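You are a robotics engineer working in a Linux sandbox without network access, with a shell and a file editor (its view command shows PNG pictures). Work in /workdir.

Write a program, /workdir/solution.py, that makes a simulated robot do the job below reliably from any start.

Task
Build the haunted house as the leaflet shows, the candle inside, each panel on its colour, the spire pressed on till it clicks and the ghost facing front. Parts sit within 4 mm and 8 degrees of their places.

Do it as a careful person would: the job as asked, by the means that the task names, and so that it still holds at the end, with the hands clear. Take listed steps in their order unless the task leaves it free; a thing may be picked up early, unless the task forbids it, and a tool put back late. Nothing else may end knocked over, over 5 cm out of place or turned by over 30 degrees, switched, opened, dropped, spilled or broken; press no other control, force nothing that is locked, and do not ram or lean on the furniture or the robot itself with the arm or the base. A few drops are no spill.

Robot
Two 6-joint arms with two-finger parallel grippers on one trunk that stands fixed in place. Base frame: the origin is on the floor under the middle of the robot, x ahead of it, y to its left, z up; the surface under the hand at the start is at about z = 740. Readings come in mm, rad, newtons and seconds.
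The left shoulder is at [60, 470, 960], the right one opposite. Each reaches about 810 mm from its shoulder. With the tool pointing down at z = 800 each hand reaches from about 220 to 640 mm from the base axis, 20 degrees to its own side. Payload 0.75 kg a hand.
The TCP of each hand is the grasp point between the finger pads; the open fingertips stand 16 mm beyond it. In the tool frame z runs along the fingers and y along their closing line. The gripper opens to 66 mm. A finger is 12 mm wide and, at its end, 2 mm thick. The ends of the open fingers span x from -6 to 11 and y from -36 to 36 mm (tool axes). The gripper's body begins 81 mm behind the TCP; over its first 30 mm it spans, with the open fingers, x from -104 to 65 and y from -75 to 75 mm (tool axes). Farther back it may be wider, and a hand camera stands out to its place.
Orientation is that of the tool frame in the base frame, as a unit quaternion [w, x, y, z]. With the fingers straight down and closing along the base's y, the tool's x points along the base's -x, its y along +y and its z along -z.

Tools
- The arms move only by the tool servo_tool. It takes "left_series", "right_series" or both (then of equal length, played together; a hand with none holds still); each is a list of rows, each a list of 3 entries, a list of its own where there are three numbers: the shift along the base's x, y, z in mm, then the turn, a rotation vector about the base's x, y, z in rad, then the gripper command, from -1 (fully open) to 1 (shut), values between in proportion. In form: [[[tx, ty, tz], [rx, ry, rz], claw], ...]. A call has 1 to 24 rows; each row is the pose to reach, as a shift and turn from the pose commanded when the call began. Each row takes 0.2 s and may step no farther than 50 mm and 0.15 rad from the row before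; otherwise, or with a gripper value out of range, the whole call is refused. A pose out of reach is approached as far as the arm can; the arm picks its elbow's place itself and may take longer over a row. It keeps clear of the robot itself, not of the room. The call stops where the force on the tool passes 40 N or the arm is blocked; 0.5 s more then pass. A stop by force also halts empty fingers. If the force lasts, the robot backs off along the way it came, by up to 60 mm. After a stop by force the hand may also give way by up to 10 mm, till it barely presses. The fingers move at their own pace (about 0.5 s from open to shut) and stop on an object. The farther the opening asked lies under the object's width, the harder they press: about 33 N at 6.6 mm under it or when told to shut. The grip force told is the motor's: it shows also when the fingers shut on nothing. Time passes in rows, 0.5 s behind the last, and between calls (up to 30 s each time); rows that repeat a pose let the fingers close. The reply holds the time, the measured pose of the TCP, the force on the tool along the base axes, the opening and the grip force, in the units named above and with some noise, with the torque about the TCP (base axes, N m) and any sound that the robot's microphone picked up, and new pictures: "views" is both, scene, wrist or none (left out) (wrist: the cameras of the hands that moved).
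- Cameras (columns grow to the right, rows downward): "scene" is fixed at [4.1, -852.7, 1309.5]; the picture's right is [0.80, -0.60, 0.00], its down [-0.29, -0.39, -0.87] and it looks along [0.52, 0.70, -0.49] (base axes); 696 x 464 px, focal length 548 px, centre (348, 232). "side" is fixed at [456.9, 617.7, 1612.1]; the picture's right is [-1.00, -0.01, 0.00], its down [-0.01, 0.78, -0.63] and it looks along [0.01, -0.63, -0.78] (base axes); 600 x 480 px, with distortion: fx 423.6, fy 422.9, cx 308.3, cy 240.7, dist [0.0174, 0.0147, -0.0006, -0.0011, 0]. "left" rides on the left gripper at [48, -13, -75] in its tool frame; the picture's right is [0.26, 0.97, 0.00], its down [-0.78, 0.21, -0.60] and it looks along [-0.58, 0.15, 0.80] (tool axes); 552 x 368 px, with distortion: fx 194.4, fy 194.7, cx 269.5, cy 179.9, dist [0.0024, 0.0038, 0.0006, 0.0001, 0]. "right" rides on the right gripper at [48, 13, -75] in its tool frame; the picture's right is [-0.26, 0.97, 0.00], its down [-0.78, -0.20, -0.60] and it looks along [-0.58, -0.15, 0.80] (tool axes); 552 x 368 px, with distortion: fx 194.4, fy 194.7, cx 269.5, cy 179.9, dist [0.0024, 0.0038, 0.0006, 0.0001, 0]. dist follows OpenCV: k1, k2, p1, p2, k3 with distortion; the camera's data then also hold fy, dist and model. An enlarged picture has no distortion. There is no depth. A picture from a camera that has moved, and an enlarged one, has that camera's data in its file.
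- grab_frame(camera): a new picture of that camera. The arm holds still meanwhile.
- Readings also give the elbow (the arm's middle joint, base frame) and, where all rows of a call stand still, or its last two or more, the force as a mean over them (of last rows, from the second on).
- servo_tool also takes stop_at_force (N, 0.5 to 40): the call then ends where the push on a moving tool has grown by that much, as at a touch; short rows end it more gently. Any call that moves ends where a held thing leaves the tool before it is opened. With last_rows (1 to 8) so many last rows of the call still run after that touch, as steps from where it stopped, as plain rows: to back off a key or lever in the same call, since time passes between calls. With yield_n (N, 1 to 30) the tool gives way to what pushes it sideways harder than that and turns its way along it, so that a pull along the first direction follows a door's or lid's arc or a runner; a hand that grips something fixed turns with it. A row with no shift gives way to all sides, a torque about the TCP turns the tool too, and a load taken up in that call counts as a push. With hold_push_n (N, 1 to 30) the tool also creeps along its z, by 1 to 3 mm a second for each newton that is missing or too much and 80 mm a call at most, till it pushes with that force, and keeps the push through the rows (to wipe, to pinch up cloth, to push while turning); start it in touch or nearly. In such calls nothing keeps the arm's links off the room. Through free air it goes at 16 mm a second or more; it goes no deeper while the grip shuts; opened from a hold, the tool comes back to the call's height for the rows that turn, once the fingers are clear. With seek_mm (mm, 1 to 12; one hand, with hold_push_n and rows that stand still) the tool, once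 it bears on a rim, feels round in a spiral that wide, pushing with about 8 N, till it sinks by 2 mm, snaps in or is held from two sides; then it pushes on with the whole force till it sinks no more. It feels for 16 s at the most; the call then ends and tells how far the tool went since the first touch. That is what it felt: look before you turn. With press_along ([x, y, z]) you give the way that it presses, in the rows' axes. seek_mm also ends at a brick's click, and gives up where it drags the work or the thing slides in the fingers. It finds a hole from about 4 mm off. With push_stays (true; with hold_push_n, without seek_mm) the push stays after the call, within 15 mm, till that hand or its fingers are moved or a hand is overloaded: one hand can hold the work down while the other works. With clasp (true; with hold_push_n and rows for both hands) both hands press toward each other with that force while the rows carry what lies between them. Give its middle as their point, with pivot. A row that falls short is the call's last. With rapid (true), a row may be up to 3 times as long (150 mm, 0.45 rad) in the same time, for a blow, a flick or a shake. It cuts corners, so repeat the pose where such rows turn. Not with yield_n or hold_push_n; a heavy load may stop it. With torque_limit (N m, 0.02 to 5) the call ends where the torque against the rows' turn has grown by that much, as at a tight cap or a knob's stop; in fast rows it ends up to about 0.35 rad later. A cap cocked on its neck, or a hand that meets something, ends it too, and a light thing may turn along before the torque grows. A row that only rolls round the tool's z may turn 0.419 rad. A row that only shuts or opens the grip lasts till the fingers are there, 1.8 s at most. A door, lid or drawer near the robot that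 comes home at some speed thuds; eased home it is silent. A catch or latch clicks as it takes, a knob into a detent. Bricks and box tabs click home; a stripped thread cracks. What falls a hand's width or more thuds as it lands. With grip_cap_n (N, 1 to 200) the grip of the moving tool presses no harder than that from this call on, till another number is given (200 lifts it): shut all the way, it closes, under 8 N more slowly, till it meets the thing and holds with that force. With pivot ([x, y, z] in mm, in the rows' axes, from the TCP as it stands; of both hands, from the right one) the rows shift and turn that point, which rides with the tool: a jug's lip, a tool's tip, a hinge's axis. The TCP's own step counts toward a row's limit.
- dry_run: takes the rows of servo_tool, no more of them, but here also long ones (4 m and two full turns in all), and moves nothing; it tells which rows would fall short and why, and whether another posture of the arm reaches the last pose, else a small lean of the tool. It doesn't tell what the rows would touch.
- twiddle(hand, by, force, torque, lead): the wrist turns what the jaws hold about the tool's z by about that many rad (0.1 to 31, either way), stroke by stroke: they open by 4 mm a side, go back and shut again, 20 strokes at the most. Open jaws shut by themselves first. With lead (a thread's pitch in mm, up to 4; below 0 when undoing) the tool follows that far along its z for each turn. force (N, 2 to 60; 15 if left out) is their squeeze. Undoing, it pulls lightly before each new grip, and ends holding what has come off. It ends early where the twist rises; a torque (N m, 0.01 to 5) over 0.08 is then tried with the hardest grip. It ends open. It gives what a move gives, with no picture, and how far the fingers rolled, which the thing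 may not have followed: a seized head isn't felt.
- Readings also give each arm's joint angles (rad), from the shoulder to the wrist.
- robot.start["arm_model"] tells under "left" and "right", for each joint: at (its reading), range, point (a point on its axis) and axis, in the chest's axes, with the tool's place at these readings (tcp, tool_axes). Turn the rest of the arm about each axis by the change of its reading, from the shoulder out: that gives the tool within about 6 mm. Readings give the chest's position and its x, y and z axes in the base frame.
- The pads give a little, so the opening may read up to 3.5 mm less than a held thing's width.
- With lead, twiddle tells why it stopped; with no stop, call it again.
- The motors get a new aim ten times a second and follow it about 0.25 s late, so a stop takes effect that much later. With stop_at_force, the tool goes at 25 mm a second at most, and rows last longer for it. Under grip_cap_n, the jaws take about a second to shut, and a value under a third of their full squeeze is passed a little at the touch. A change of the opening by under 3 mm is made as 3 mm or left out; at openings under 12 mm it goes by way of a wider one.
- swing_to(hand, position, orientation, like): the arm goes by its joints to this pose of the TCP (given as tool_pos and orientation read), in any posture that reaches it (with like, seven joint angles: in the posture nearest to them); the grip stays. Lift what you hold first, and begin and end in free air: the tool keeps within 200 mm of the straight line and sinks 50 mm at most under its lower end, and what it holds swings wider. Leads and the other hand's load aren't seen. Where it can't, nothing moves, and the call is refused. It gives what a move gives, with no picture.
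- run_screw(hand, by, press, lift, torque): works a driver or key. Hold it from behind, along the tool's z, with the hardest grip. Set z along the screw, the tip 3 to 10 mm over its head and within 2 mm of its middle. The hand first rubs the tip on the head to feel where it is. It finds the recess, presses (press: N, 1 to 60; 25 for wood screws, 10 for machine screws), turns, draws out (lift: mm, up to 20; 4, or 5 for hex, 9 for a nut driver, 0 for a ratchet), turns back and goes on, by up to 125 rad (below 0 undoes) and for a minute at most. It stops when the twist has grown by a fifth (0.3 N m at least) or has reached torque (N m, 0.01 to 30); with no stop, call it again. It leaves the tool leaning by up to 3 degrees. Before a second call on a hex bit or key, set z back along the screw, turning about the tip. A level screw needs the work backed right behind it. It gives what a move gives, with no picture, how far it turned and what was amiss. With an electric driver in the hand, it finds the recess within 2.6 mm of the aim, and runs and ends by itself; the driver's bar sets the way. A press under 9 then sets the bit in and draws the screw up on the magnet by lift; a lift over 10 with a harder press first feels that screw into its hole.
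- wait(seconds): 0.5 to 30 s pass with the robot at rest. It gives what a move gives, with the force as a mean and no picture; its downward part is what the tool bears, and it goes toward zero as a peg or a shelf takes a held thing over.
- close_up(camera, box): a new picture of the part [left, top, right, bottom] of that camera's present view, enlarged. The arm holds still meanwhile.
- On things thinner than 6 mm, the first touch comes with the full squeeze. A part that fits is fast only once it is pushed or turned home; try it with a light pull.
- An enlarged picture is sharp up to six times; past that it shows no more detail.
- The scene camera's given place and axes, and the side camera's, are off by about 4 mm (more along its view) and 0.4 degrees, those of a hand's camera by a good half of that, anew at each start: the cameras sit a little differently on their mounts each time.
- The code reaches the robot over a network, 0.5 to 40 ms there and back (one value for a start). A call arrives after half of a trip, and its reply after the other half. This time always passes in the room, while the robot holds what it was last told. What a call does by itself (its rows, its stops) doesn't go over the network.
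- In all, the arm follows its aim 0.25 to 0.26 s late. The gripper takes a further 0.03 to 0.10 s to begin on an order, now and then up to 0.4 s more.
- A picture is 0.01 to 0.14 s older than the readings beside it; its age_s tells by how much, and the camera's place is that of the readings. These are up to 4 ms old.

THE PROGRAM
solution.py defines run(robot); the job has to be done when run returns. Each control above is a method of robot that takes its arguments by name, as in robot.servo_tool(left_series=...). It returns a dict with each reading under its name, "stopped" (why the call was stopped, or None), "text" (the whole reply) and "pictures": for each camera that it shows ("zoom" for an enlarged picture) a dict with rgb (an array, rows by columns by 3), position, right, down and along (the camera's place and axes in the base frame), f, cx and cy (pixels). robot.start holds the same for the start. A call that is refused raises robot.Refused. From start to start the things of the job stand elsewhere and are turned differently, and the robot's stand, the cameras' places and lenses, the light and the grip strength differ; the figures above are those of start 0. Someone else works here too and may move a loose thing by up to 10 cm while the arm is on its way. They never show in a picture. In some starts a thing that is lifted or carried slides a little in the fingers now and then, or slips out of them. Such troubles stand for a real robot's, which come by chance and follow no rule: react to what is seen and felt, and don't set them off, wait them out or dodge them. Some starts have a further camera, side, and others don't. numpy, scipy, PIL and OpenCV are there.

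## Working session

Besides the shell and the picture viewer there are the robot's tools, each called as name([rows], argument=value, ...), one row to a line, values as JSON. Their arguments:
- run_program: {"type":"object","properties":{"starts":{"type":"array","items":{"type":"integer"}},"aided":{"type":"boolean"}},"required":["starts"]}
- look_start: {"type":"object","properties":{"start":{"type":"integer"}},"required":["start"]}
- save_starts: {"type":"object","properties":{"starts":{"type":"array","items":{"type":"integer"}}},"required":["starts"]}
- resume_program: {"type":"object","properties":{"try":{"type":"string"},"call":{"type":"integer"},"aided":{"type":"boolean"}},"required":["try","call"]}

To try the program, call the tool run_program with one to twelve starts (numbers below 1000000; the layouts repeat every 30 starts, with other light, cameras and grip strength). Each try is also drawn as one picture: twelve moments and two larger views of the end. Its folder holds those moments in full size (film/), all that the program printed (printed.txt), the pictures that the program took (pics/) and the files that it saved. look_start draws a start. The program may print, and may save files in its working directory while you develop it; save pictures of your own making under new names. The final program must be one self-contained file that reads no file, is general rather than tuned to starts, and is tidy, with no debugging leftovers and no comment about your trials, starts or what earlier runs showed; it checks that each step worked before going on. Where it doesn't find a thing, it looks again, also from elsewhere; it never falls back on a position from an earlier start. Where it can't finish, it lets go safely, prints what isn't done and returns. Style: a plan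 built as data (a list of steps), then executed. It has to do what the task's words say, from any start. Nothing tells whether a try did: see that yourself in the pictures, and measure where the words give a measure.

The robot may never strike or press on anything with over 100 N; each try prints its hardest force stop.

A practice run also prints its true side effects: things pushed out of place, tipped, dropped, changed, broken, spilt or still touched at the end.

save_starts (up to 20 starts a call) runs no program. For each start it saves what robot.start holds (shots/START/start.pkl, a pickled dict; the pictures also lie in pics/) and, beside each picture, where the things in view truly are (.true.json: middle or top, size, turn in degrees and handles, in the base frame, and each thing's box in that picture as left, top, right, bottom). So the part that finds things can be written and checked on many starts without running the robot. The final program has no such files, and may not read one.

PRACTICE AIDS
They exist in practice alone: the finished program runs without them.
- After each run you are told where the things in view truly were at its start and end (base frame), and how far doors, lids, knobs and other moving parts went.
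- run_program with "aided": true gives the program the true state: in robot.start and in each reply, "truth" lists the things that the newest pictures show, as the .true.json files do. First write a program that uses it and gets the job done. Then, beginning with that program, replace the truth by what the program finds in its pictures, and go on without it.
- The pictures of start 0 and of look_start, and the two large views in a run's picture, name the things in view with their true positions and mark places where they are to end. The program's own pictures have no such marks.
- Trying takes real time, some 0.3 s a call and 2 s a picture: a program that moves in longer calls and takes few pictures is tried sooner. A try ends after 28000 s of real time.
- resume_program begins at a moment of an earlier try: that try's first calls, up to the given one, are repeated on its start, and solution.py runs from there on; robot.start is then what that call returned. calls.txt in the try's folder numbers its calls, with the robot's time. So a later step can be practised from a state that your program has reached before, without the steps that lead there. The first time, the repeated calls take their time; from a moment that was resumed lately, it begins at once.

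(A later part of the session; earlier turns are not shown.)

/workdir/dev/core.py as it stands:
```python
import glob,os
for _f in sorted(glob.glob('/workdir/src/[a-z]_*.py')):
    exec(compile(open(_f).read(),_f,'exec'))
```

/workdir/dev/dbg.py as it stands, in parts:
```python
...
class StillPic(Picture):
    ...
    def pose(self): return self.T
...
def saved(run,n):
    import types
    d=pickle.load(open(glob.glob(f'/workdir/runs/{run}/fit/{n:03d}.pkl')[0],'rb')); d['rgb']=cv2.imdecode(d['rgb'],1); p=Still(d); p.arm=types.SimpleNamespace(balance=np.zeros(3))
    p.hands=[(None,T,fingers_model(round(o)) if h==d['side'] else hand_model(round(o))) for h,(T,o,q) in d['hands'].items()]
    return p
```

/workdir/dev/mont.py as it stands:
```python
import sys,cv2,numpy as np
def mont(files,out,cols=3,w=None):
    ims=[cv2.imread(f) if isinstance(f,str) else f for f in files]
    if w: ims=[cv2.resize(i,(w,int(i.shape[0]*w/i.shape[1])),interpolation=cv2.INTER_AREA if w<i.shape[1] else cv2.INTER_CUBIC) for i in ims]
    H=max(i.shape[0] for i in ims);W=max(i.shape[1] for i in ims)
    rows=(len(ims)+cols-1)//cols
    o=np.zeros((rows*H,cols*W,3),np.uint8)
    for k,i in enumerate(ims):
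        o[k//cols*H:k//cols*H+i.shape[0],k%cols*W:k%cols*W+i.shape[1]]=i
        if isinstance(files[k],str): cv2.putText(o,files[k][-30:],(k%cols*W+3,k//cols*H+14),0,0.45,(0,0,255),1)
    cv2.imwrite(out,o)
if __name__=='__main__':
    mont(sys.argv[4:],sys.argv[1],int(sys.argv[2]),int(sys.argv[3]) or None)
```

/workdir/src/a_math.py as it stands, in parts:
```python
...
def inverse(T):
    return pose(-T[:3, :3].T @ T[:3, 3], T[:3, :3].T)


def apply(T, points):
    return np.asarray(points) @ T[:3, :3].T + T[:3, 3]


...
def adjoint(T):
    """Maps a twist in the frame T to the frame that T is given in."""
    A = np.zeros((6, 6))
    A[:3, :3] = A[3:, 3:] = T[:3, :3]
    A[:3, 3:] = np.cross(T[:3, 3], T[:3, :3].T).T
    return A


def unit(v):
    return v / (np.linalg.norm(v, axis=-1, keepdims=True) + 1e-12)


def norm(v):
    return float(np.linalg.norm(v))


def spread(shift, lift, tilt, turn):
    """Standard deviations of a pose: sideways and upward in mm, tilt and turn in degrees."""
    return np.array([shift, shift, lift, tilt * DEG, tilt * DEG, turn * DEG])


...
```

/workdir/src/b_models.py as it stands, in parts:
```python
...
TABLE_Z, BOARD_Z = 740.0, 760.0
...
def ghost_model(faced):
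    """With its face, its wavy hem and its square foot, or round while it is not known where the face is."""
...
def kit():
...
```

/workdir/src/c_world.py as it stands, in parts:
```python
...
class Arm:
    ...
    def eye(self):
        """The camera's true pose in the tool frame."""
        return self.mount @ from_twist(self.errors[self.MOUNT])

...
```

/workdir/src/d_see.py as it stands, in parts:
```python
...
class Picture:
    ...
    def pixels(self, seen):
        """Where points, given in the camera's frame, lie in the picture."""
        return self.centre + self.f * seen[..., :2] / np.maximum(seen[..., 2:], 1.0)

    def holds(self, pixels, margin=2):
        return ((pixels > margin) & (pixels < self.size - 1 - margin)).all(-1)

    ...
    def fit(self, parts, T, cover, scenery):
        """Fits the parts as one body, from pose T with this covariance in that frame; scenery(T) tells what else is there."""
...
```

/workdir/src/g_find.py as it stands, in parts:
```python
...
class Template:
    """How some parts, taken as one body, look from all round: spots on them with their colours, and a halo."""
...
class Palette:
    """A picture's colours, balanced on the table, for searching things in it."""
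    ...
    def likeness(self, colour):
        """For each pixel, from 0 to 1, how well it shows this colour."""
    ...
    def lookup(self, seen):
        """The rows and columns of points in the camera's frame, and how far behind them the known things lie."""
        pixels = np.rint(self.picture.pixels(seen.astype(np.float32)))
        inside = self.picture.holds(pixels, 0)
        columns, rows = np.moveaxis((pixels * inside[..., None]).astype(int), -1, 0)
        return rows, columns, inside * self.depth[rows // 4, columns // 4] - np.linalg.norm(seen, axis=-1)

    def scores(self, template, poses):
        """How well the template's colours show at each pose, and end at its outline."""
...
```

```bash
cd /workdir && cat > dev/see.sh <<'EOF'
#!/bin/bash
# see.sh RUN : log after the drop, montage of fits
R=$(ls -d runs/$1*); sed -n '/DROP/,$p' $R/log.txt | cut -c1-170 | grep -v "sh 0.[0-4]" | grep -v " miss [0-9]" | grep -v " base sh" | head -${2:-45}
python dev/mont.py /tmp/m.png 4 380 $(ls $R/fit/*.jpg | sed -n ${3:-5,20}p)
EOF
bash dev/see.sh 046
```

```text
  26 DROP at [531.3 272.8 854.2]
  27 TROUBLE the fence 2 slipped out
  37   p6 l fence 2 sh 0.98 n 583 su 1 [-1.8 -2.2 -0.2  0.4  0.   3.3]
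  37   p6 l fence 2 sh 0.98 n 587 su 0 [ 0.1 -0.  -0.1  0.   0.  -0. ]
  41   p7 l fence 2 sh 0.98 n 348 su 2 [-0.   0.  -0.5 -0.3 -0.  -0.1]
  41 search fence 2 True
  41 route fence 2 9.2 14.0 [('left', array([ 342.,   -2., 1100.]), array([-21., -11.,  13.])), ('right', array([331., -75., 772.]), array([-14.,   0.,  23.]))]
  43 stops [np.float64(110.0), 40.0]
  47   p8 l fence 2 sh 0.88 n 380 su 0 [ 0.4  0.2  0.1  0.   0.  -0.1]
  49   p9 l fence 2 sh 0.97 n 404 su 0 [ 0.1  0.1 -0.2  0.   0.1  0. ]
  50   p10 l fence 2 sh 0.99 n 384 su 0 [-0.1 -0.2  0.   0.   0.1 -0. ]
  52 reach miss [-0.1  0.7 -0.1] [-0.1 -0.3 -0. ]
  53 sunk [-0.8  1.1 -4.1] [-2.4  0.3  8.4]
  54 grip 51.6 [-1.3  0.  -4.1 -0.  -0.2 -0. ]
  56 lifted [ 0.6 -0.3 31.3] [ 0.4 -0.4 -3. ]
  57   p11 l fence 2 sh 0.96 n 290 su 0 [-0.7  0.3  0.3  0.2  0.5 -0.7]
  68   p12 r fence 2 sh 0.94 n 247 su 2 [-1.2  0.6  0.2 -0.4 -0.3  0.3]
  69 stops [np.float64(110.0), 40.0]
  73   p13 r fence 2 sh 0.62 n 50 su 5 [-1.9  1.1  0.8 -0.1 -0.  -0. ]
  75   p14 r fence 2 sh 0.76 n 58 su 4 [-1.   0.8  0.7 -0.1 -0.2 -0.1]
  78   p15 r fence 2 sh 0.76 n 66 su 1 [-0.2  0.2  0.5 -0.1 -0.1 -0.1]
  80 reach miss [-0.5 -1.   0.9] [ 0.2  0.2 -0.1]
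  81 grip 5.0 [-0.5 -0.   0.9 -0.  -0.1  0. ]
  86   p16 r fence 2 sh 0.81 n 39 su 0 [ 0.3  0.3  0.2  0.1 -0.4  0.2]
  86   p16 r fence 2 sh 0.74 n 38 su 1 [ 0.5  0.2  0.6 -0.4  0.1  0.4]
  86 route fence 2 0.4 14.0 [('right', array([331., -75., 772.]), array([-15.,  -0.,  23.]))]
 102   p17 l fence 2 sh 0.87 n 172 su 1 [ 0.2 -1.   0.5 -0.3  0.6 -0. ]
 103   p18 r fence 2 sh 0.99 n 37 su 1 [ 0.1  0.   0.4 -0.1 -0.2  0. ]
 106   p19 l fence 2 sh 0.89 n 178 su 1 [-0.4 -0.4 -0.4 -0.2  0.4 -0. ]
 106   p20 r fence 2 sh 0.98 n 37 su 1 [ 0.   0.1  0.5 -0.1 -0.2 -0. ]
 113   p21 l fence 2 sh 0.88 n 177 su 0 [-0.  -0.2 -0.   0.3  0.3 -0. ]
 114   p22 r fence 2 sh 1.00 n 41 su 0 [ 0.1  0.1  0.2 -0.1 -0.2 -0.1]
 119    at 0 left [-0.2  0.1  2.1] [-1.3 -1.2  2.2]
 121    at 0 left [-0.2  0.   0.3] [-2.1 -1.4  6.1]
 122   p23 l fence 2 sh 0.93 n 233 su 2 [-0.6 -0.3 -0.  -0.   0.5  0.3]
 122 is down [-0.4 -0.1  0.1  0.2  0.2  0.2]
 127   p24 l fence 2 sh 0.88 n 287 su 0 [-0.7  0.1 -0.  -0.1  0.6  0.2]
 128   p25 r fence 2 sh 0.99 n 82 su 1 [-0.5  0.2  0.5  0.1 -0.4 -0.1]
 128 PLACED fence 2 [ 0.8 -0.  -0.3  0.  -0.2 -0.2]
 136 END 886 cpu 13
```

View /tmp/m.png

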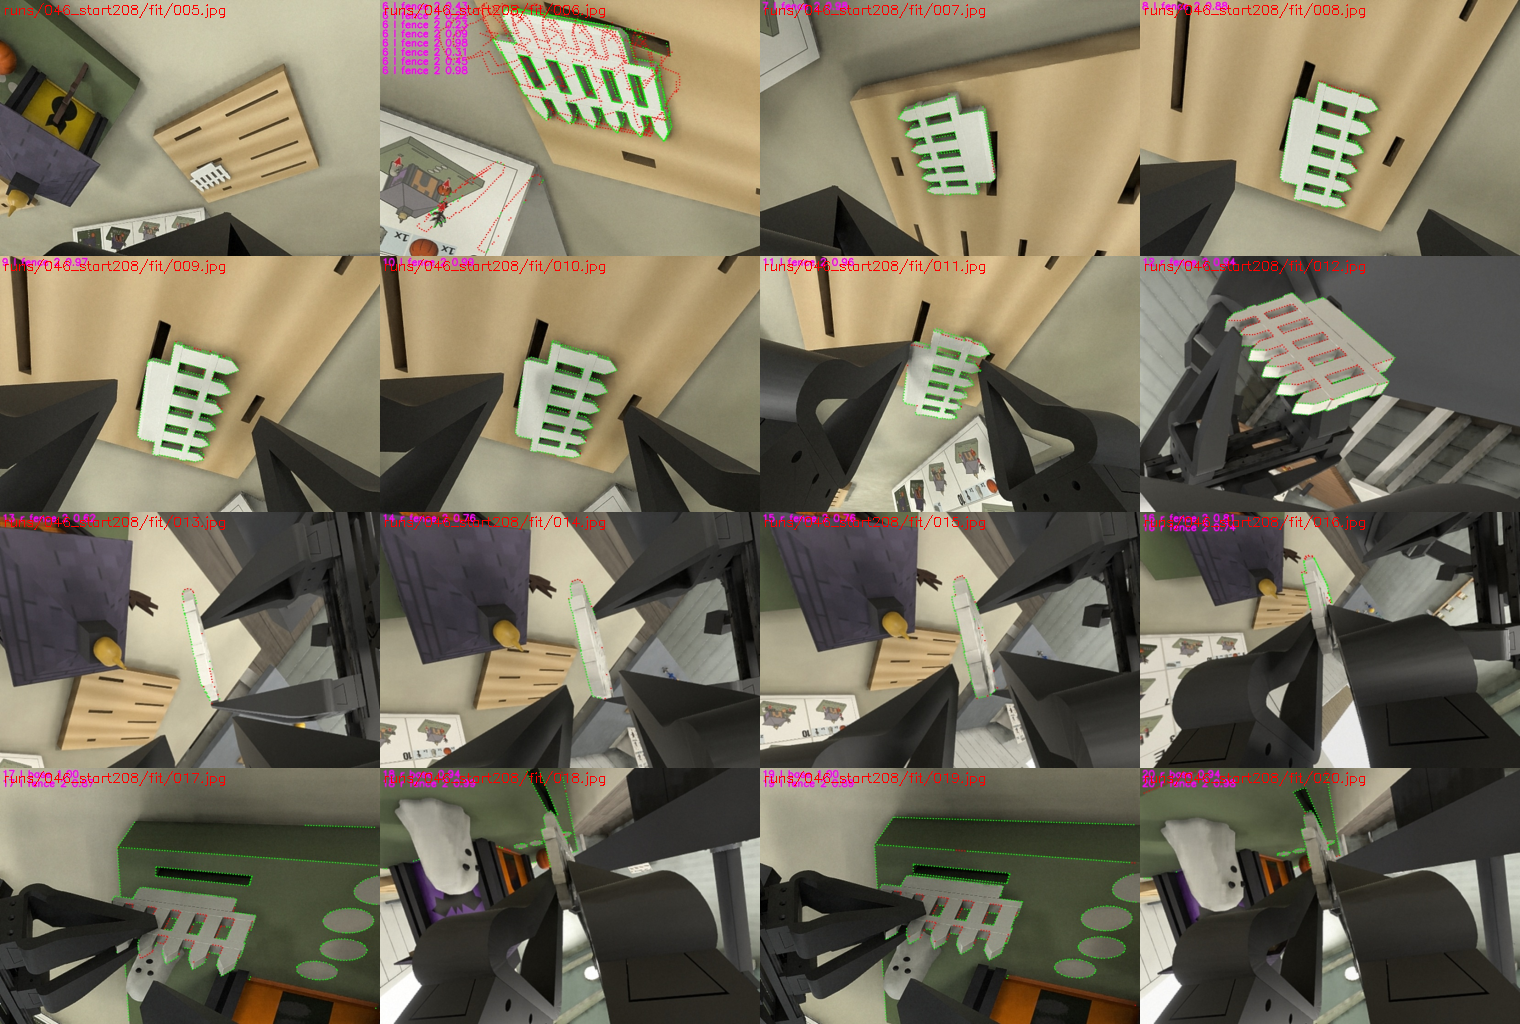

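resume_program(try="041_start208", call=705)

```text
start 208: the program ran to its end; ended at 1441 s after 131 calls; force stops 0; side effects: none; picture: runs/047_start208/film.png
truly, at the start (base frame, mm): haunted house base middle [501.0, -8.0, 761.0], turned -70.0 degrees; battery candle middle [316.0, 204.0, 767.0], turned -87.0 degrees; corner post middle [580.0, -240.0, 810.0], turned -85.0 degrees; corner post middle [585.0, -298.0, 810.0], turned -85.0 degrees; corner post middle [590.0, -356.0, 810.0], turned -85.0 degrees; corner post middle [595.0, -414.0, 810.0], turned -85.0 degrees; door panel middle [546.0, 410.0, 795.0], turned -77.0 degrees; bat panel middle [453.0, 387.0, 795.0], turned -77.0 degrees; cat panel middle [593.0, 421.0, 795.0], turned -77.0 degrees; web panel middle [500.0, 399.0, 795.0], turned -77.0 degrees; ceiling plate middle [321.0, 342.0, 784.0], turned 80.0 degrees; house roof middle [356.0, -334.0, 775.0], turned -16.0 degrees; bare tree middle [624.0, 301.0, 811.0], turned -77.0 degrees; little ghost middle [525.0, -390.0, 780.0], turned -85.0 degrees; picket fence middle [484.0, 267.0, 773.0], turned -77.0 degrees; picket fence middle [554.0, 284.0, 773.0], turned -77.0 degrees
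truly, at the end (base frame, mm): haunted house base middle [370.0, 45.0, 761.0], turned -58.0 degrees; battery candle middle [403.0, 66.0, 785.0], turned 21.0 degrees; corner post middle [335.0, 82.0, 822.0], turned -59.0 degrees; corner post middle [387.0, -3.0, 822.0], turned -58.0 degrees; corner post middle [420.0, 134.0, 822.0], turned -149.0 degrees; corner post middle [473.0, 49.0, 822.0], turned -150.0 degrees; door panel middle [361.0, 40.0, 821.0], turned -58.0 degrees; bat panel middle [429.0, 23.0, 821.0], turned -149.0 degrees; cat panel middle [377.0, 108.0, 821.0], turned 31.0 degrees; web panel middle [447.0, 92.0, 821.0], turned -58.0 degrees; ceiling plate middle [404.0, 65.0, 916.0], turned -59.0 degrees; house roof middle [404.0, 64.0, 913.0], turned 121.0 degrees; bare tree middle [535.0, 292.0, 798.0], turned 120.0 degrees; little ghost middle [404.0, -59.0, 792.0], turned -59.0 degrees; picket fence middle [484.0, 267.0, 773.0], turned -76.0 degrees; picket fence middle [554.0, 284.0, 773.0], turned -77.0 degrees
the tree slipped out; trying again
Stopped: the tree is nowhere to be seen. Not done: install tree
time 213 cpu 29
```

resume_program(try="041_start209", call=868)

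```text
start 209: the program ran to its end; ended at 1743 s after 148 calls; force stops 0; side effects: none; picture: runs/048_start209/film.png
truly, at the start (base frame, mm): haunted house base middle [512.0, -25.0, 761.0], turned 101.0 degrees; battery candle middle [321.0, 148.0, 767.0], turned 160.0 degrees; corner post middle [570.0, -265.0, 810.0], turned -85.0 degrees; corner post middle [576.0, -322.0, 810.0], turned -85.0 degrees; corner post middle [581.0, -380.0, 810.0], turned -85.0 degrees; corner post middle [587.0, -438.0, 810.0], turned -85.0 degrees; door panel middle [533.0, 380.0, 795.0], turned -74.0 degrees; bat panel middle [441.0, 354.0, 795.0], turned -74.0 degrees; cat panel middle [579.0, 393.0, 795.0], turned -74.0 degrees; web panel middle [487.0, 367.0, 795.0], turned -74.0 degrees; ceiling plate middle [307.0, 380.0, 784.0], turned 92.0 degrees; house roof middle [354.0, -313.0, 775.0], turned 55.0 degrees; bare tree middle [616.0, 274.0, 811.0], turned -74.0 degrees; little ghost middle [535.0, -520.0, 754.0], turned -167.0 degrees; picket fence middle [477.0, 235.0, 773.0], turned -74.0 degrees; picket fence middle [546.0, 255.0, 773.0], turned -74.0 degrees
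truly, at the end (base frame, mm): haunted house base middle [361.0, 15.0, 761.0], turned 96.0 degrees; battery candle middle [321.0, 12.0, 785.0], turned -151.0 degrees; corner post middle [377.0, -33.0, 822.0], turned 6.0 degrees; corner post middle [366.0, 66.0, 822.0], turned 6.0 degrees; corner post middle [277.0, -43.0, 822.0], turned 5.0 degrees; corner post middle [267.0, 56.0, 822.0], turned 6.0 degrees; door panel middle [371.0, 17.0, 821.0], turned 96.0 degrees; bat panel middle [317.0, 60.0, 821.0], turned 6.0 degrees; cat panel middle [327.0, -38.0, 821.0], turned 6.0 degrees; web panel middle [272.0, 6.0, 821.0], turned -84.0 degrees; ceiling plate middle [321.0, 11.0, 916.0], turned -84.0 degrees; house roof middle [321.0, 11.0, 913.0], turned -174.0 degrees; bare tree middle [332.0, -96.0, 823.0], turned -84.0 degrees; little ghost middle [375.0, 123.0, 792.0], turned 96.0 degrees; picket fence middle [465.0, -59.0, 785.0], turned 96.0 degrees; picket fence middle [561.0, 187.0, 761.0], turned -92.0 degrees
the fence 2 slipped out; trying again
Stopped: the fence 2 is nowhere to be seen. Not done: install fence 2
time 242 cpu 54
```

```bash
cd /workdir; bash dev/see.sh 048 40 | grep -v " p[0-9]"; echo; bash dev/see.sh 047 40
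```

```text
  25 DROP at [515.3 203.8 824.2]
  27 TROUBLE the fence 2 slipped out
 141 search fence 2 False
 237 search fence 2 False
 242 END 1016 cpu 54

  27 DROP at [583.6 311.7 860.9]
  29 TROUBLE the tree slipped out
 119 search tree False
 210 search tree False
 213 END 836 cpu 29
```

View /tmp/m.png

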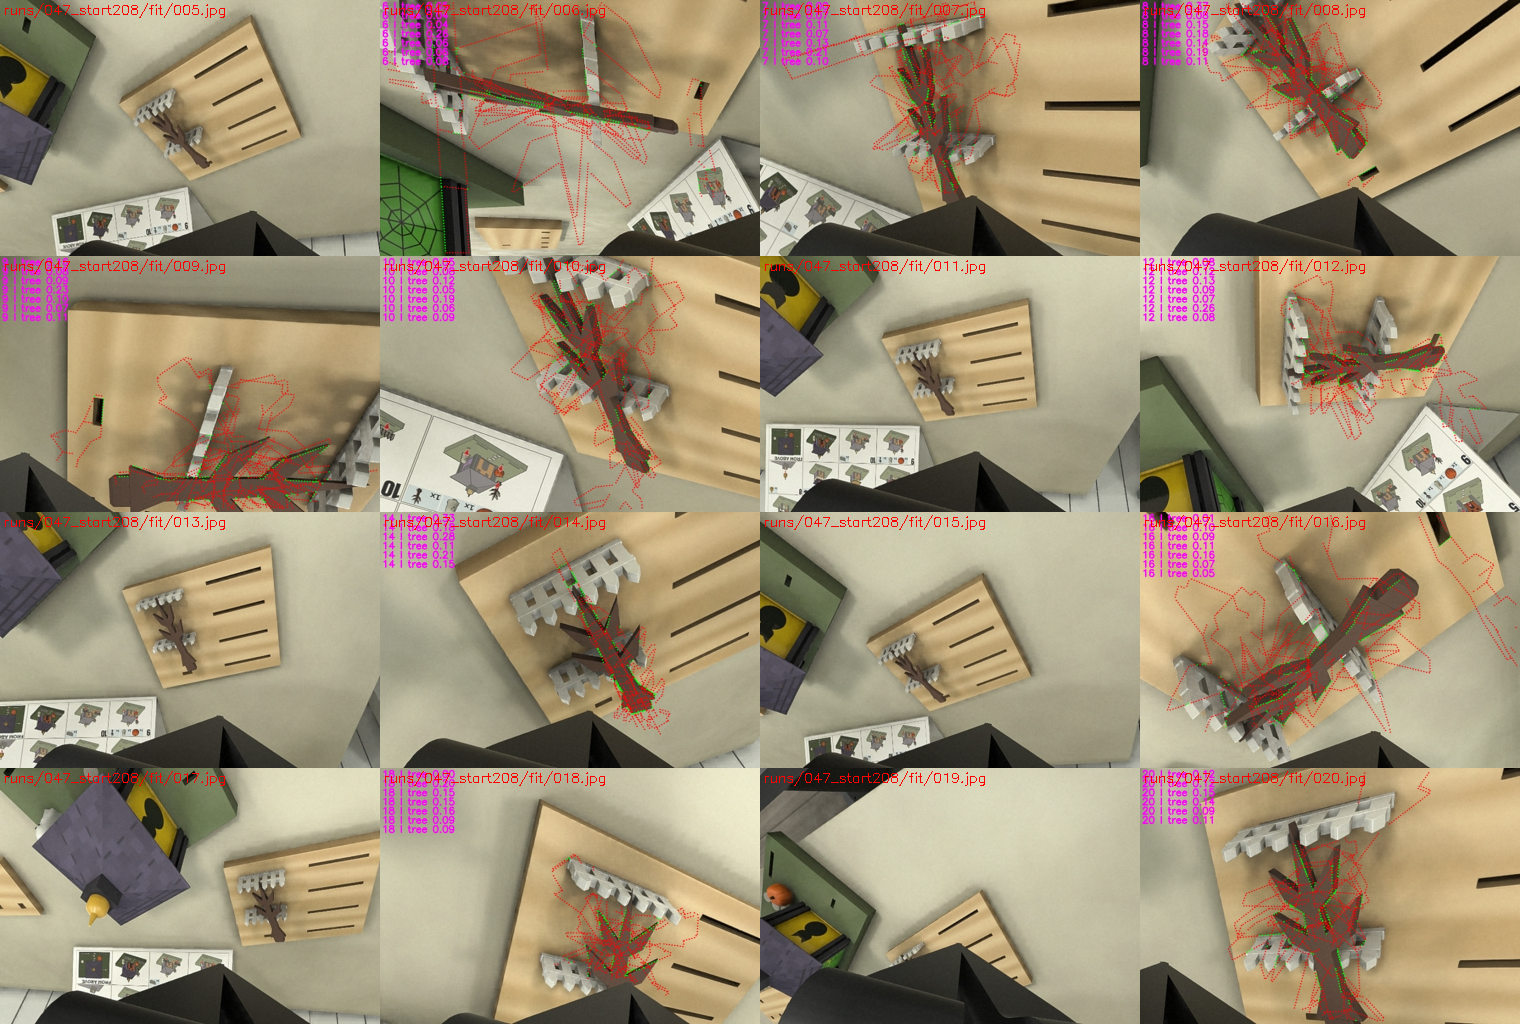

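```bash
cd /workdir && cat dev/refit.py | head -40; grep -n "class Picture" -A22 src/d_see.py; grep -n "def sound" -A8 src/d_see.py; grep -n "    def fit" -A42 src/d_see.py; grep -n "^def spread" -A4 src/a_math.py; grep -n "^def thinned" -A6 src/*.py;  grep -n "^def flat_poses" -A8 src/*.py; python dev/mont.py /tmp/m.png 4 380 $(ls runs/048_start209/fit/*.jpg | sed -n 5,16p)
```

```text
"refits logged pictures: refit.py run [minpic]"
from dbg import *
import sys,re
K=kit(); K['ghost']=ghost_model(True)
def refit(run,n,name,cov=np.diag(spread(1.5,1.5,1.5,1.5)**2)):
    p=saved(run,n); th=p.d['things']
    sc=[(None,th[m],K[m]) for m in th if m!=name]+p.hands
    return p,p.fit([(np.eye(4),K[name])],th[name],cov,sc)
if __name__=='__main__':
  for run in sys.argv[1:]:
    text=open(glob.glob(f'/workdir/runs/{run}/log.txt')[0]).read(); text=text[text.index('====='):]
    out={}
    for n,name,sh in dict(((n,name),(n,name,sh)) for n,name,sh in re.findall(r' p(\d+) \w (.*?) sh (\S+)',text)).values():
        if name=='base': continue
        p,f=refit(run,int(n),name); out.setdefault(name,[]).append('%s:%s>%.2f/%d'%(n,sh[1:],f.share,f.count))
    for k,v in out.items(): print(run,k,' '.join(v))
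53:class Picture:
54-    """An enlarged picture of a hand camera; it holds while that arm stays where it is."""
55-
56-    def __init__(self, arm, data):
57-        self.arm, self.rgb = arm, data['rgb']
58-        self.f, self.centre = data['f'], np.array([data['cx'], data['cy']]) - 0.5
59-        self.size = np.array(self.rgb.shape[1::-1])
60-        self.plain = self.rgb.astype(np.float32)
61-        self.log = np.log(cv2.GaussianBlur(self.plain, (0, 0), 0.6) + BLACK_LEVEL)
62-        self.soft = cv2.blur(self.log, (5, 5))
63-        arm.refine(camera_pose(data) @ inverse(arm.mount), 1e-4)
64-
65-    @property
66-    def pose(self):
67-        return self.arm.pose @ self.arm.eye
68-
69-    def pixels(self, seen):
70-        """Where points, given in the camera's frame, lie in the picture."""
71-        return self.centre + self.f * seen[..., :2] / np.maximum(seen[..., 2:], 1.0)
72-
73-    def holds(self, pixels, margin=2):
74-        return ((pixels > margin) & (pixels < self.size - 1 - margin)).all(-1)
75-
255:    def sound(self, expected=False):
256-        """Whether it can be trusted; a few edges do for a thing that shows just where it was expected."""
257-        return self.surprise < 30 and (self.share >= 0.55 and self.count >= 20 or expected and self.share > 0.85 and self.count >= 12)
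156:    def fit(self, parts, T, cover, scenery):
157-        """Fits the parts as one body, from pose T with this covariance in that frame; scenery(T) tells what else is there."""
158-        camera = inverse(self.pose)
159-        edges = self.outline(parts, T, scenery)
160-        if len(edges) < 12:
161-            return Fit(T)
162-        J = edges.gradient(self, camera @ T)
163-        doubt = np.sqrt(np.einsum('ij,jk,ik->i', J, cover, J))
164-        reach = float(np.clip(3 * np.percentile(doubt, 80), 4, 90))
165-        x, prior = self.vote(edges, camera @ T, cover, reach), np.linalg.inv(cover + 1e-10 * np.eye(6))
166-        for turn, width in enumerate([min(max(reach / 4, 3), 10), min(max(reach / 8, 2.5), 5), 2.5, 2, 2]):
167-            if turn in (0, 3) and np.abs(J @ x).max() > 1.5:
168-                edges = self.outline(parts, T @ from_twist(x), scenery)
169-                if len(edges) < 12:
170-                    return Fit(T)
171-            view = camera @ T @ from_twist(x)
172-            J = edges.gradient(self, view)
173-            steps, response = self.responses(edges, view, width + 1, 0.5)
174-            peaks = (response[:, 1:-1] >= response[:, :-2]) & (response[:, 1:-1] > response[:, 2:])
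175-            rating = np.minimum(response[:, 1:-1], 0.7) * peaks * np.exp(-0.5 * (steps[1:-1] / width) ** 2)
176-            best = rating.argmax(1)
177-            power = (response[:, 1:-1] * peaks)[np.arange(len(edges)), best]
178-            offsets, sure = self.crossing(edges, view, steps[best + 1]), np.clip(power / 0.15 - 0.6, 0, 1)
179-            step = np.zeros(6)
180-            for _ in range(4):
181-                miss = offsets - J @ step
182-                weights = sure / (1 + (miss / (0.45 * width)) ** 2) ** 2
183-                information = (J.T * weights) @ J / EDGE_NOISE ** 2
184-                step = np.linalg.solve(information + prior, (J.T * weights) @ offsets / EDGE_NOISE ** 2 - prior @ x)
185-            x = to_twist(from_twist(x) @ from_twist(step))
186-        good = (sure > 0.4) & (np.abs(miss) < np.maximum(1.3, 0.6 * self.f / edges.drawn(self, view)[2][:, 2]))
187-        measured = x + np.linalg.lstsq(information, prior @ x, rcond=1e-9)[0]
188-        contrast = np.minimum((edges.steps ** 2).sum(1), 0.3) * (edges.steps.std(1) > 1e-6)
189-        share = np.average(good, weights=contrast + 0.01)
190-        return Fit(T @ from_twist(x), measured, information, share, int(good.sum()), float(x @ prior @ x), edges, good)
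191-
192-    def vote(self, edges, view, cover, reach):
193-        """The twist, among those that the covariance allows, that lays most edges on the picture's."""
194-        J = edges.gradient(self, view)
195-        few = thinned(np.ones(len(edges)), 220)
196-        stride = max(1.0, reach / 30)
197-        steps, response = self.responses(edges.only(few), view, reach * 1.3, stride)
198-        response = np.clip(response, -0.15, 0.45).astype(np.float32)
141:def spread(shift, lift, tilt, turn):
142-    """Standard deviations of a pose: sideways and upward in mm, tilt and turn in degrees."""
143-    return np.array([shift, shift, lift, tilt * DEG, tilt * DEG, turn * DEG])
144-
145-
src/d_see.py:18:def thinned(chosen, most):
src/d_see.py-19-    """The numbers of the chosen ones; evenly spread where they are too many."""
src/d_see.py-20-    numbers = np.flatnonzero(chosen)
src/d_see.py-21-    return numbers[np.linspace(0, len(numbers) - 1, min(most, len(numbers))).astype(int)]
src/d_see.py-22-
src/d_see.py-23-
src/d_see.py-24-def cast(eye, rays, scenery):
src/a_math.py:83:def flat_poses(places, yaws):
src/a_math.py-84-    T = np.tile(np.eye(4), (len(places), 1, 1))
src/a_math.py-85-    T[:, :3, 3] = places
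src/a_math.py-86-    T[:, 0, 0] = T[:, 1, 1] = np.cos(yaws)
src/a_math.py-87-    T[:, 1, 0], T[:, 0, 1] = np.sin(yaws), -np.sin(yaws)
src/a_math.py-88-    return T
src/a_math.py-89-
src/a_math.py-90-
src/a_math.py-91-def inverse(T):
```

View /tmp/m.png

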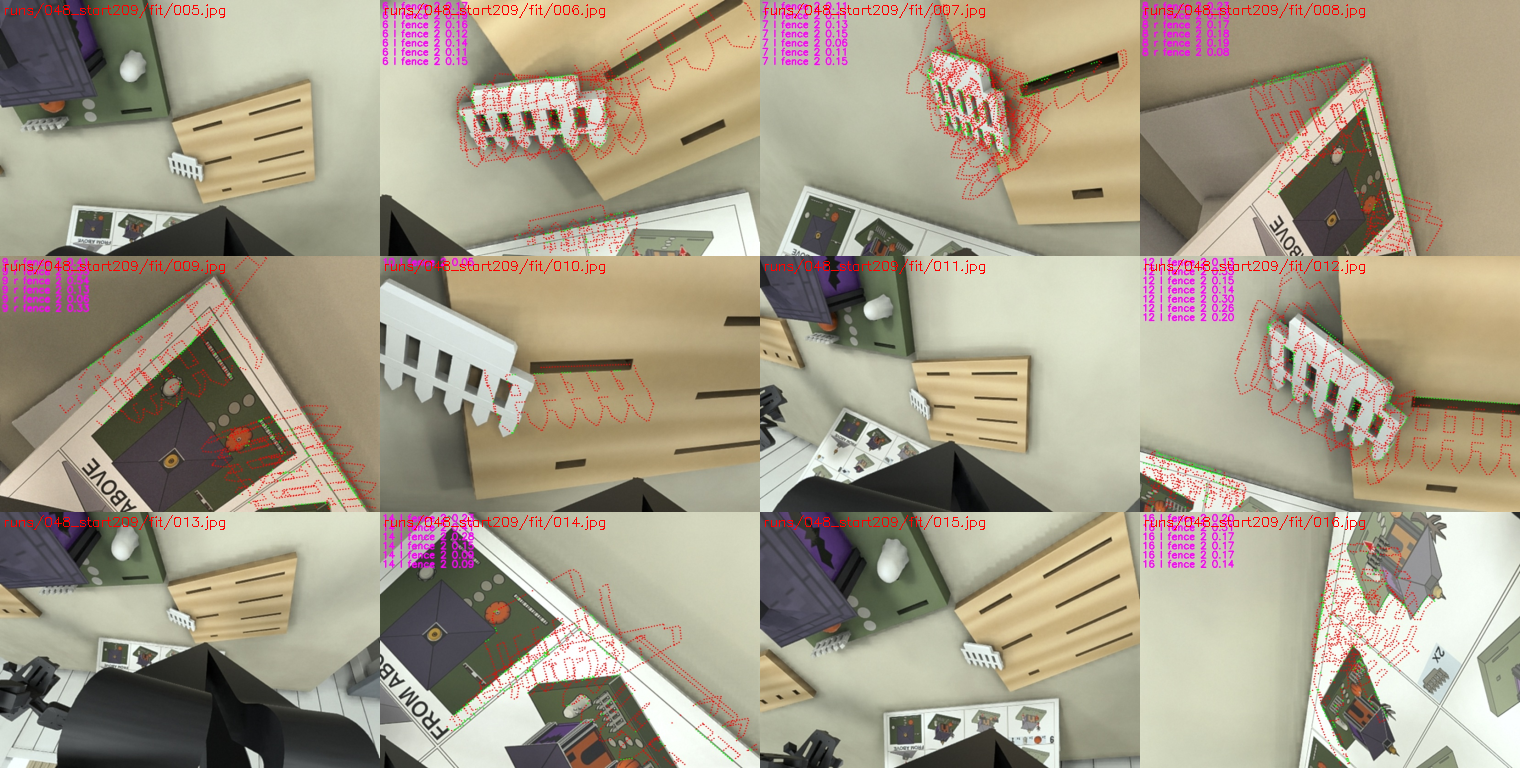

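```bash
cd /workdir && grep -n "def saved" -A16 dev/dbg.py; grep -n "^def from_twist" -A6 src/a_math.py; grep -n "^def pose" -A8 src/a_math.py; grep -n "    def watch" -A42 src/f_move.py
```

```text
35:def saved(run,n):
36-    import types
37-    d=pickle.load(open(glob.glob(f'/workdir/runs/{run}/fit/{n:03d}.pkl')[0],'rb')); d['rgb']=cv2.imdecode(d['rgb'],1); p=Still(d); p.arm=types.SimpleNamespace(balance=np.zeros(3))
38-    p.hands=[(None,T,fingers_model(round(o)) if h==d['side'] else hand_model(round(o))) for h,(T,o,q) in d['hands'].items()]
39-    return p
107:def from_twist(x):
108-    return pose(x[:3], rotation(x[3:]))
109-
110-
111-def to_twist(T):
112-    return np.r_[T[:3, 3], rotvec(T[:3, :3])]
113-
73:def pose(p=(0, 0, 0), R=np.eye(3)):
74-    T = np.eye(4)
75-    T[:3, :3], T[:3, 3] = R, p
76-    return T
77-
78-
79-def flat_pose(x, y, z, yaw=0.0):
80-    return pose((x, y, z), rot_z(yaw))
81-
184:    def watch(self, arm, points, distance, **wishes):
185-        """Goes to a vantage; False if there is none to be reached."""
186-        posture = self.vantage(arm, points, distance, **wishes)
187-        return posture is not None and self.go(arm, posture)
```

```bash
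cd /workdir && grep -n "    def vantage" -A40 src/f_move.py | cut -d- -f2- | head -48; cat > dev/t101.py <<'EOF'
from dbg import *
import time,sys
np.set_printoptions(precision=1,suppress=True)
K=kit(); K['ghost']=ghost_model(True)
def turned(places,turns):
    T=np.tile(np.eye(4),(len(places),1,1)); T[:,:3,3],T[:,:3,:3]=places,turns.as_matrix(); return T
def cloud(template,palettes,near):
    ticks=np.arange(-170,171,7.)
    places=np.stack(np.meshgrid(near[0]+ticks,near[1]+ticks,np.arange(TABLE_Z+3,TABLE_Z+100,7)),-1).reshape(-1,3)
    votes=0
    for p in palettes:
        like=cv2.GaussianBlur(np.max([p.likeness(c) for c in template.colours],axis=0),(0,0),2)
        r,c,b=p.lookup(apply(inverse(p.camera),places)); votes=votes+(b>-8)*(like[r,c]-0.15)
    k=np.argsort(-votes)[:30]; return places[k],votes[k]
def anyway(template,palettes,place):
    random=np.random.default_rng(0); centre=pose(-template.middle)
    rate=lambda T:np.concatenate([sum(p.scores(template,T[k:k+2000]@centre) for p in palettes) for k in range(0,len(T),2000)])/len(palettes)
    T=turned(place+random.normal(size=(12000,3))*0.25*template.radius,Rotation.random(12000,random)); s=rate(T)
    for keep,size in ((80,1),(50,.7),(30,.5),(20,.35),(12,.25),(12,.15),(12,.1)):
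        T=T[np.argsort(-s)[:keep]]; n=60
        noise=random.normal(size=(keep,n,6))*size*(np.arange(n)>0)[:,None]*np.r_[[0.12*template.radius]*3,[0.3]*3]
        T=T[:,None]@turned(noise[...,:3].reshape(-1,3),Rotation.from_rotvec(noise[...,3:].reshape(-1,3))).reshape(keep,n,4,4)
        s=rate(T.reshape(-1,4,4)).reshape(keep,n); T,s=T[np.arange(keep),s.argmax(1)],s.max(1)
    k=np.argsort(-s); return T[k]@centre,s[k]
for run,name,over,close,near in (('047_start208','tree',(5,11,13,15),(7,10,12),(583,311)),('048_start209','fence 2',(5,11,13,15),(6,7,12),(515,203))):
    def pal(n):
        p=saved(run,n); th=p.d['things']; p.sc=[(None,th[m],K[m]) for m in th if m!=name]+p.hands; return Palette(p,p.pose,p.sc)
    tp=Template([(np.eye(4),K[name])]); t0=time.time(); P=[pal(n) for n in over]
    pl,v=cloud(tp,P,near); print(run,pl[:3],v[:3],np.median(pl,0),time.time()-t0)
    for use in (P,[pal(n) for n in close]):
        t0=time.time(); Ts,s=anyway(tp,use,np.median(pl,0)); print('time',time.time()-t0)
        p=saved(run,close[-1]); th=p.d['things']; sc=[(None,th[m],K[m]) for m in th if m!=name]+p.hands
        for T,x in list(zip(Ts,s))[:6]:
            M=adjoint(pose(tp.middle)); f=p.fit([(np.eye(4),K[name])],T,M@np.diag(spread(3,3,6,6)**2)@M.T,lambda T:sc)
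            print('  %.2f'%x,apply(T,tp.middle),T[:3,2].round(2)*10,T[:3,1]*10,'share %.2f n %d su %.0f'%(f.share,f.count,f.surprise),apply(f.pose,tp.middle))
EOF
cd dev; python t101.py
```

```text
139:    def vantage(self, arm, points, distance, slope=40, bias=None, unlike=(), obstacles=(), through=()):
        """Readings from which the hand's camera sees these points well, or None.

        It prefers to look down by the slope (degrees), along lines with a low bias, from postures unlike the given
        ones. It keeps clear of further obstacles, and the things named in through do not count as hiding the points.
        """
        sights, axes = views()
        reaches = distance * np.array([0.7, 1.0, 1.35, 1.8])
        eyes = points.mean(0) - sights[:, None] * reaches[:, None]
        poses = np.tile(np.eye(4), (*eyes.shape[:2], axes.shape[1], 1, 1))
        poses[..., :3, :3] = axes[:, None]
        poses[..., :3, 3] = eyes[:, :, None] - (axes @ arm.eye[:3, 3])[:, None]
        q = arm.chain.angles(poses)
        cost = 0.6 * arm.strain(poses) + 1.5 * np.abs(np.log(reaches / distance))[:, None]
        cost += ((np.arcsin(-sights[:, 2]) / DEG - slope) / 30)[:, None, None] ** 2
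        cost += np.linalg.norm((q - arm.q) * LEVERS, axis=-1) / 2500
        if bias:
            cost += bias(sights)[:, None, None]
        for posture in unlike:
            cost += 3 * np.exp(-((q - posture) ** 2 @ [6, 6, 3, 1, 1.5, 1]))
        space = self.space_for(arm, obstacles)
        open_ = np.isfinite(cost)
        cost[open_] += np.where(space.leeway(poses[open_], hand_model(round(arm.opening))) > 35, 0, np.inf)
        cameras = poses[open_] @ arm.eye
        seen = (points - cameras[:, None, :3, 3]) @ cameras[:, :3, :3]
        u, v = (seen[..., :2] / np.maximum(seen[..., 2:], 1)).transpose(2, 0, 1)
        cost[open_] += 4 * ((np.abs(u) > 1.3) | (v < -0.85) | (v > -0.2)).mean(1)
        scenery = [entry for entry in self.scene.scenery(arm, through) if entry[0] is not arm]
        scenery += [(None, T, model) for T, model in obstacles]
        traced = set()
        for _ in range(400):
            best = np.unravel_index(cost.argmin(), cost.shape)
            if not np.isfinite(cost[best]):
                return None
            if best[:2] in traced:
                posture = arm.posture(poses[best])
                if space.clearance(self.laden(arm, posture), 35) >= 35:
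                    return posture
                cost[best] = np.inf
            else:
                traced.add(best[:2])
047_start208 [[511. 281. 792.]
 [539. 288. 785.]
 [504. 288. 799.]] [3.3 3.3 3.3] [525. 295. 799.] 0.450930118560791
time 1.9023396968841553
  0.64 [531.1 297.3 803.6] [-9.4 -3.3  0.6] [ 2.8 -6.8  6.8] share 0.42 n 31 su 2 [529.1 299.  801.7]
  0.64 [542.2 298.7 798.5] [ 9.4  3.  -1.4] [-3.3  8.  -4.9] share 0.25 n 56 su 2 [544.8 298.3 799.7]
  0.64 [528.1 301.7 810.5] [-9.6 -2.   2. ] [-2.8  6.2 -7.3] share 0.49 n 84 su 10 [530.4 304.6 810.5]
  0.64 [538.6 293.7 794.4] [-9.3 -3.8  0.5] [ 3.2 -7.1  6.3] share 0.37 n 57 su 7 [534.7 290.4 795.2]
  0.63 [531.3 298.2 805.4] [-9.2 -3.8  0.5] [ 3.1 -6.7  6.8] share 0.28 n 23 su 3 [528.3 299.8 802.6]
  0.62 [537.6 296.3 798.4] [-9.4 -3.4  0.6] [-3.1  7.6 -5.7] share 0.28 n 73 su 8 [539.1 296.9 800. ]
time 1.377885103225708
  0.62 [534.6 306.  809.5] [ 8.8 -0.6 -4.6] [ 2.7 -7.4  6.1] share 0.28 n 33 su 4 [536.9 306.9 811.2]
  0.62 [521.3 299.  808.7] [0.5 6.8 7.3] [-3.2  7.1 -6.3] share 0.39 n 24 su 2 [521.7 297.6 809.8]
  0.61 [535.2 284.  785.2] [-3.1 -7.  -6.5] [ 3.  -7.2  6.3] share 0.21 n 22 su 7 [540.5 282.  790.3]
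  0.61 [532.8 289.  793.3] [-3.6 -7.1 -6.1] [ 3.5 -7.   6.2] share 0.50 n 76 su 9 [535.2 291.7 794.9]
  0.61 [515.7 285.1 797.3] [-1.2  6.5  7.5] [ 3.3 -6.8  6.5] share 0.36 n 34 su 3 [517.7 287.7 796.7]
  0.61 [529.9 288.1 792.5] [-3.4 -7.  -6.2] [ 3.3 -7.1  6.2] share 0.34 n 53 su 4 [530.4 289.2 792.7]
048_start209 [[548. 166. 750.]
 [548. 180. 757.]
 [541. 173. 757.]] [3.2 3.2 3.2] [534. 173. 771.] 0.4406697750091553
time 1.7531805038452148
  0.67 [556.3 187.2 759.9] [-8.7 -4.9  0.8] [ 3.5 -4.9  8. ] share 0.20 n 34 su 5 [555.8 192.7 760.2]
  0.67 [552.7 187.9 764. ] [ 9.6  2.2 -1.6] [-2.6  5.3 -8.1] share 0.97 n 294 su 12 [557.7 185.7 760.5]
  0.66 [558.2 185.  757.6] [ 8.7  4.8 -1.1] [-3.7  4.8 -7.9] share 0.16 n 34 su 1 [557.5 185.8 757.3]
  0.66 [547.6 191.  769.9] [ 8.7  4.6 -1.4] [-4.1  5.4 -7.3] share 0.25 n 77 su 4 [546.8 190.  771.9]
  0.66 [553.1 184.  761.2] [ 9.3  3.6 -1. ] [ 2.9 -5.4  7.9] share 0.61 n 149 su 7 [553.7 183.3 763.3]
  0.66 [549.4 188.8 768.7] [ 9.6  2.2 -1.9] [-2.8  5.  -8.2] share 0.98 n 294 su 22 [557.5 185.6 760.7]
time 1.2079601287841797
  0.61 [557.5 185.3 758.6] [ 9.7  0.7 -2.4] [ 2.4 -4.9  8.4] share 0.98 n 295 su 3 [557.9 185.7 760.2]
  0.61 [556.2 187.2 764.7] [-8.4 -5.3  1.2] [ 4.  -4.6  7.9] share 0.18 n 39 su 8 [555.  187.2 763.5]
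  0.61 [554.  188.7 762.9] [ 9.5  1.9 -2.5] [ 3.1 -5.5  7.7] share 0.98 n 302 su 12 [557.7 185.7 760.4]
  0.61 [553.7 189.3 763.3] [ 9.4  2.3 -2.6] [ 3.4 -5.3  7.7] share 0.98 n 300 su 14 [557.7 185.7 760.4]
  0.60 [559.2 187.1 761.3] [-9.  -4.2  1.1] [ 3.2 -4.7  8.2] share 0.21 n 42 su 6 [558.3 187.4 760.3]
  0.59 [556.4 186.4 761. ] [-9.   0.   4.3] [-4.   4.  -8.3] share 0.34 n 98 su 3 [557.  185.7 757.9]
```

```bash
cd /workdir/dev && cat > t102.py <<'EOF'
from dbg import *
K=kit(); K['ghost']=ghost_model(True); name='tree'; out=[]
for n in (5,7,10,12):
    p=saved('047_start208',n); th=p.d['things']; P=Palette(p,p.pose,[(None,th[m],K[m]) for m in th if m!=name]+p.hands)
    l=P.likeness(Template([(np.eye(4),K[name])]).colours[0]); out.append(np.vstack([cv2.resize(p.rgb[:,:,::-1],(400,267)),cv2.resize(np.dstack([(l*255).astype(np.uint8)]*3),(400,267))]))
cv2.imwrite('/tmp/m.png',np.hstack(out))
EOF
python t102.py
```

```text
(no output)
```

View /tmp/m.png

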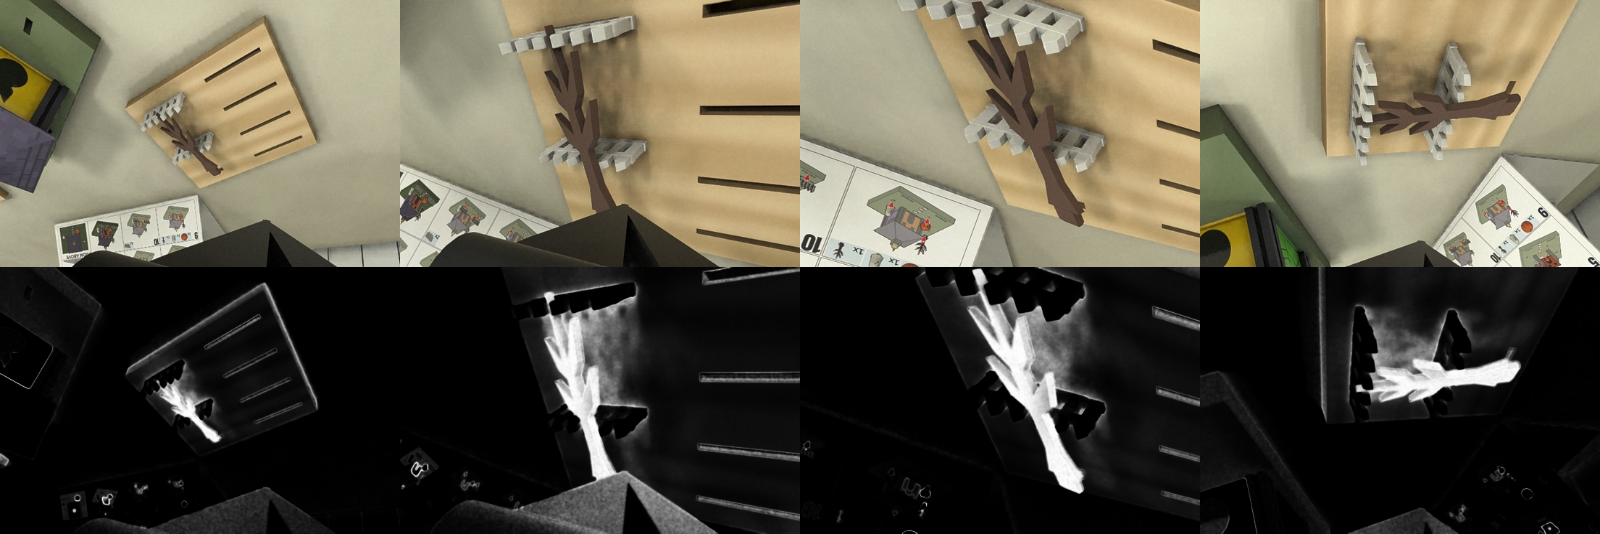

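```bash
cd /workdir/dev && python - <<'EOF'
from dbg import *
np.set_printoptions(precision=2,suppress=True)
for n in range(5,45):
    try: p=saved('047_start208',n)
    except Exception: break
    d=np.array([535,292,798])-p.pose[:3,3]; u=p.pixels(apply(inverse(p.pose),np.array([535.,292,798])))
    if p.holds(u,40): print(n,unit(d),int(norm(d)),end=' | ')
EOF
```

```text
5 [ 0.53 -0.41 -0.75] 578 | 6 [ 0.14 -0.86 -0.5 ] 232 | 7 [ 0.46 -0.52 -0.72] 223 | 8 [-0.06 -0.48 -0.87] 227 | 9 [-0.18  0.56 -0.81] 240 | 10 [ 0.63 -0.34 -0.69] 322 | 11 [ 0.61 -0.23 -0.76] 568 | 12 [ 0.55 -0.46 -0.7 ] 321 | 13 [ 0.39 -0.18 -0.9 ] 576 | 14 [ 0.66  0.32 -0.68] 238 | 15 [ 0.55 -0.46 -0.7 ] 618 | 16 [-0.06 -0.68 -0.73] 219 | 17 [ 0.64  0.08 -0.76] 566 | 18 [ 0.33  0.5  -0.8 ] 250 | 19 [ 0.37 -0.57 -0.73] 513 | 20 [ 0.51 -0.08 -0.86] 231 | 21 [ 0.73 -0.29 -0.62] 502 | 23 [ 0.69 -0.24 -0.68] 453 | 25 [ 0.68 -0.37 -0.63] 594 | 27 [ 0.39 -0.17 -0.91] 577 | 28 [ 0.14 -0.71 -0.69] 236 | 29 [ 0.14 -0.72 -0.68] 236 | 30 [ 0.62  0.28 -0.73] 308 | 31 [ 0.28 -0.59 -0.76] 295 | 32 [ 0.57 -0.24 -0.78] 285 | 33 [ 0.61 -0.23 -0.76] 569 | 34 [ 0.57 -0.24 -0.79] 285 | 35 [ 0.52 -0.41 -0.75] 579 | 36 [ 0.06  0.51 -0.86] 231 | 37 [ 0.44 -0.24 -0.87] 601 | 38 [-0.01 -0.71 -0.71] 228 | 39 [ 0.64  0.08 -0.76] 567 | 40 [ 0.67  0.32 -0.67] 240 | 41 [ 0.53  0.24 -0.81] 463 | 42 [ 0.52 -0.43 -0.74] 217 | 43 [ 0.73 -0.29 -0.62] 502 | 44 [ 0.46 -0.29 -0.84] 235 | 
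```

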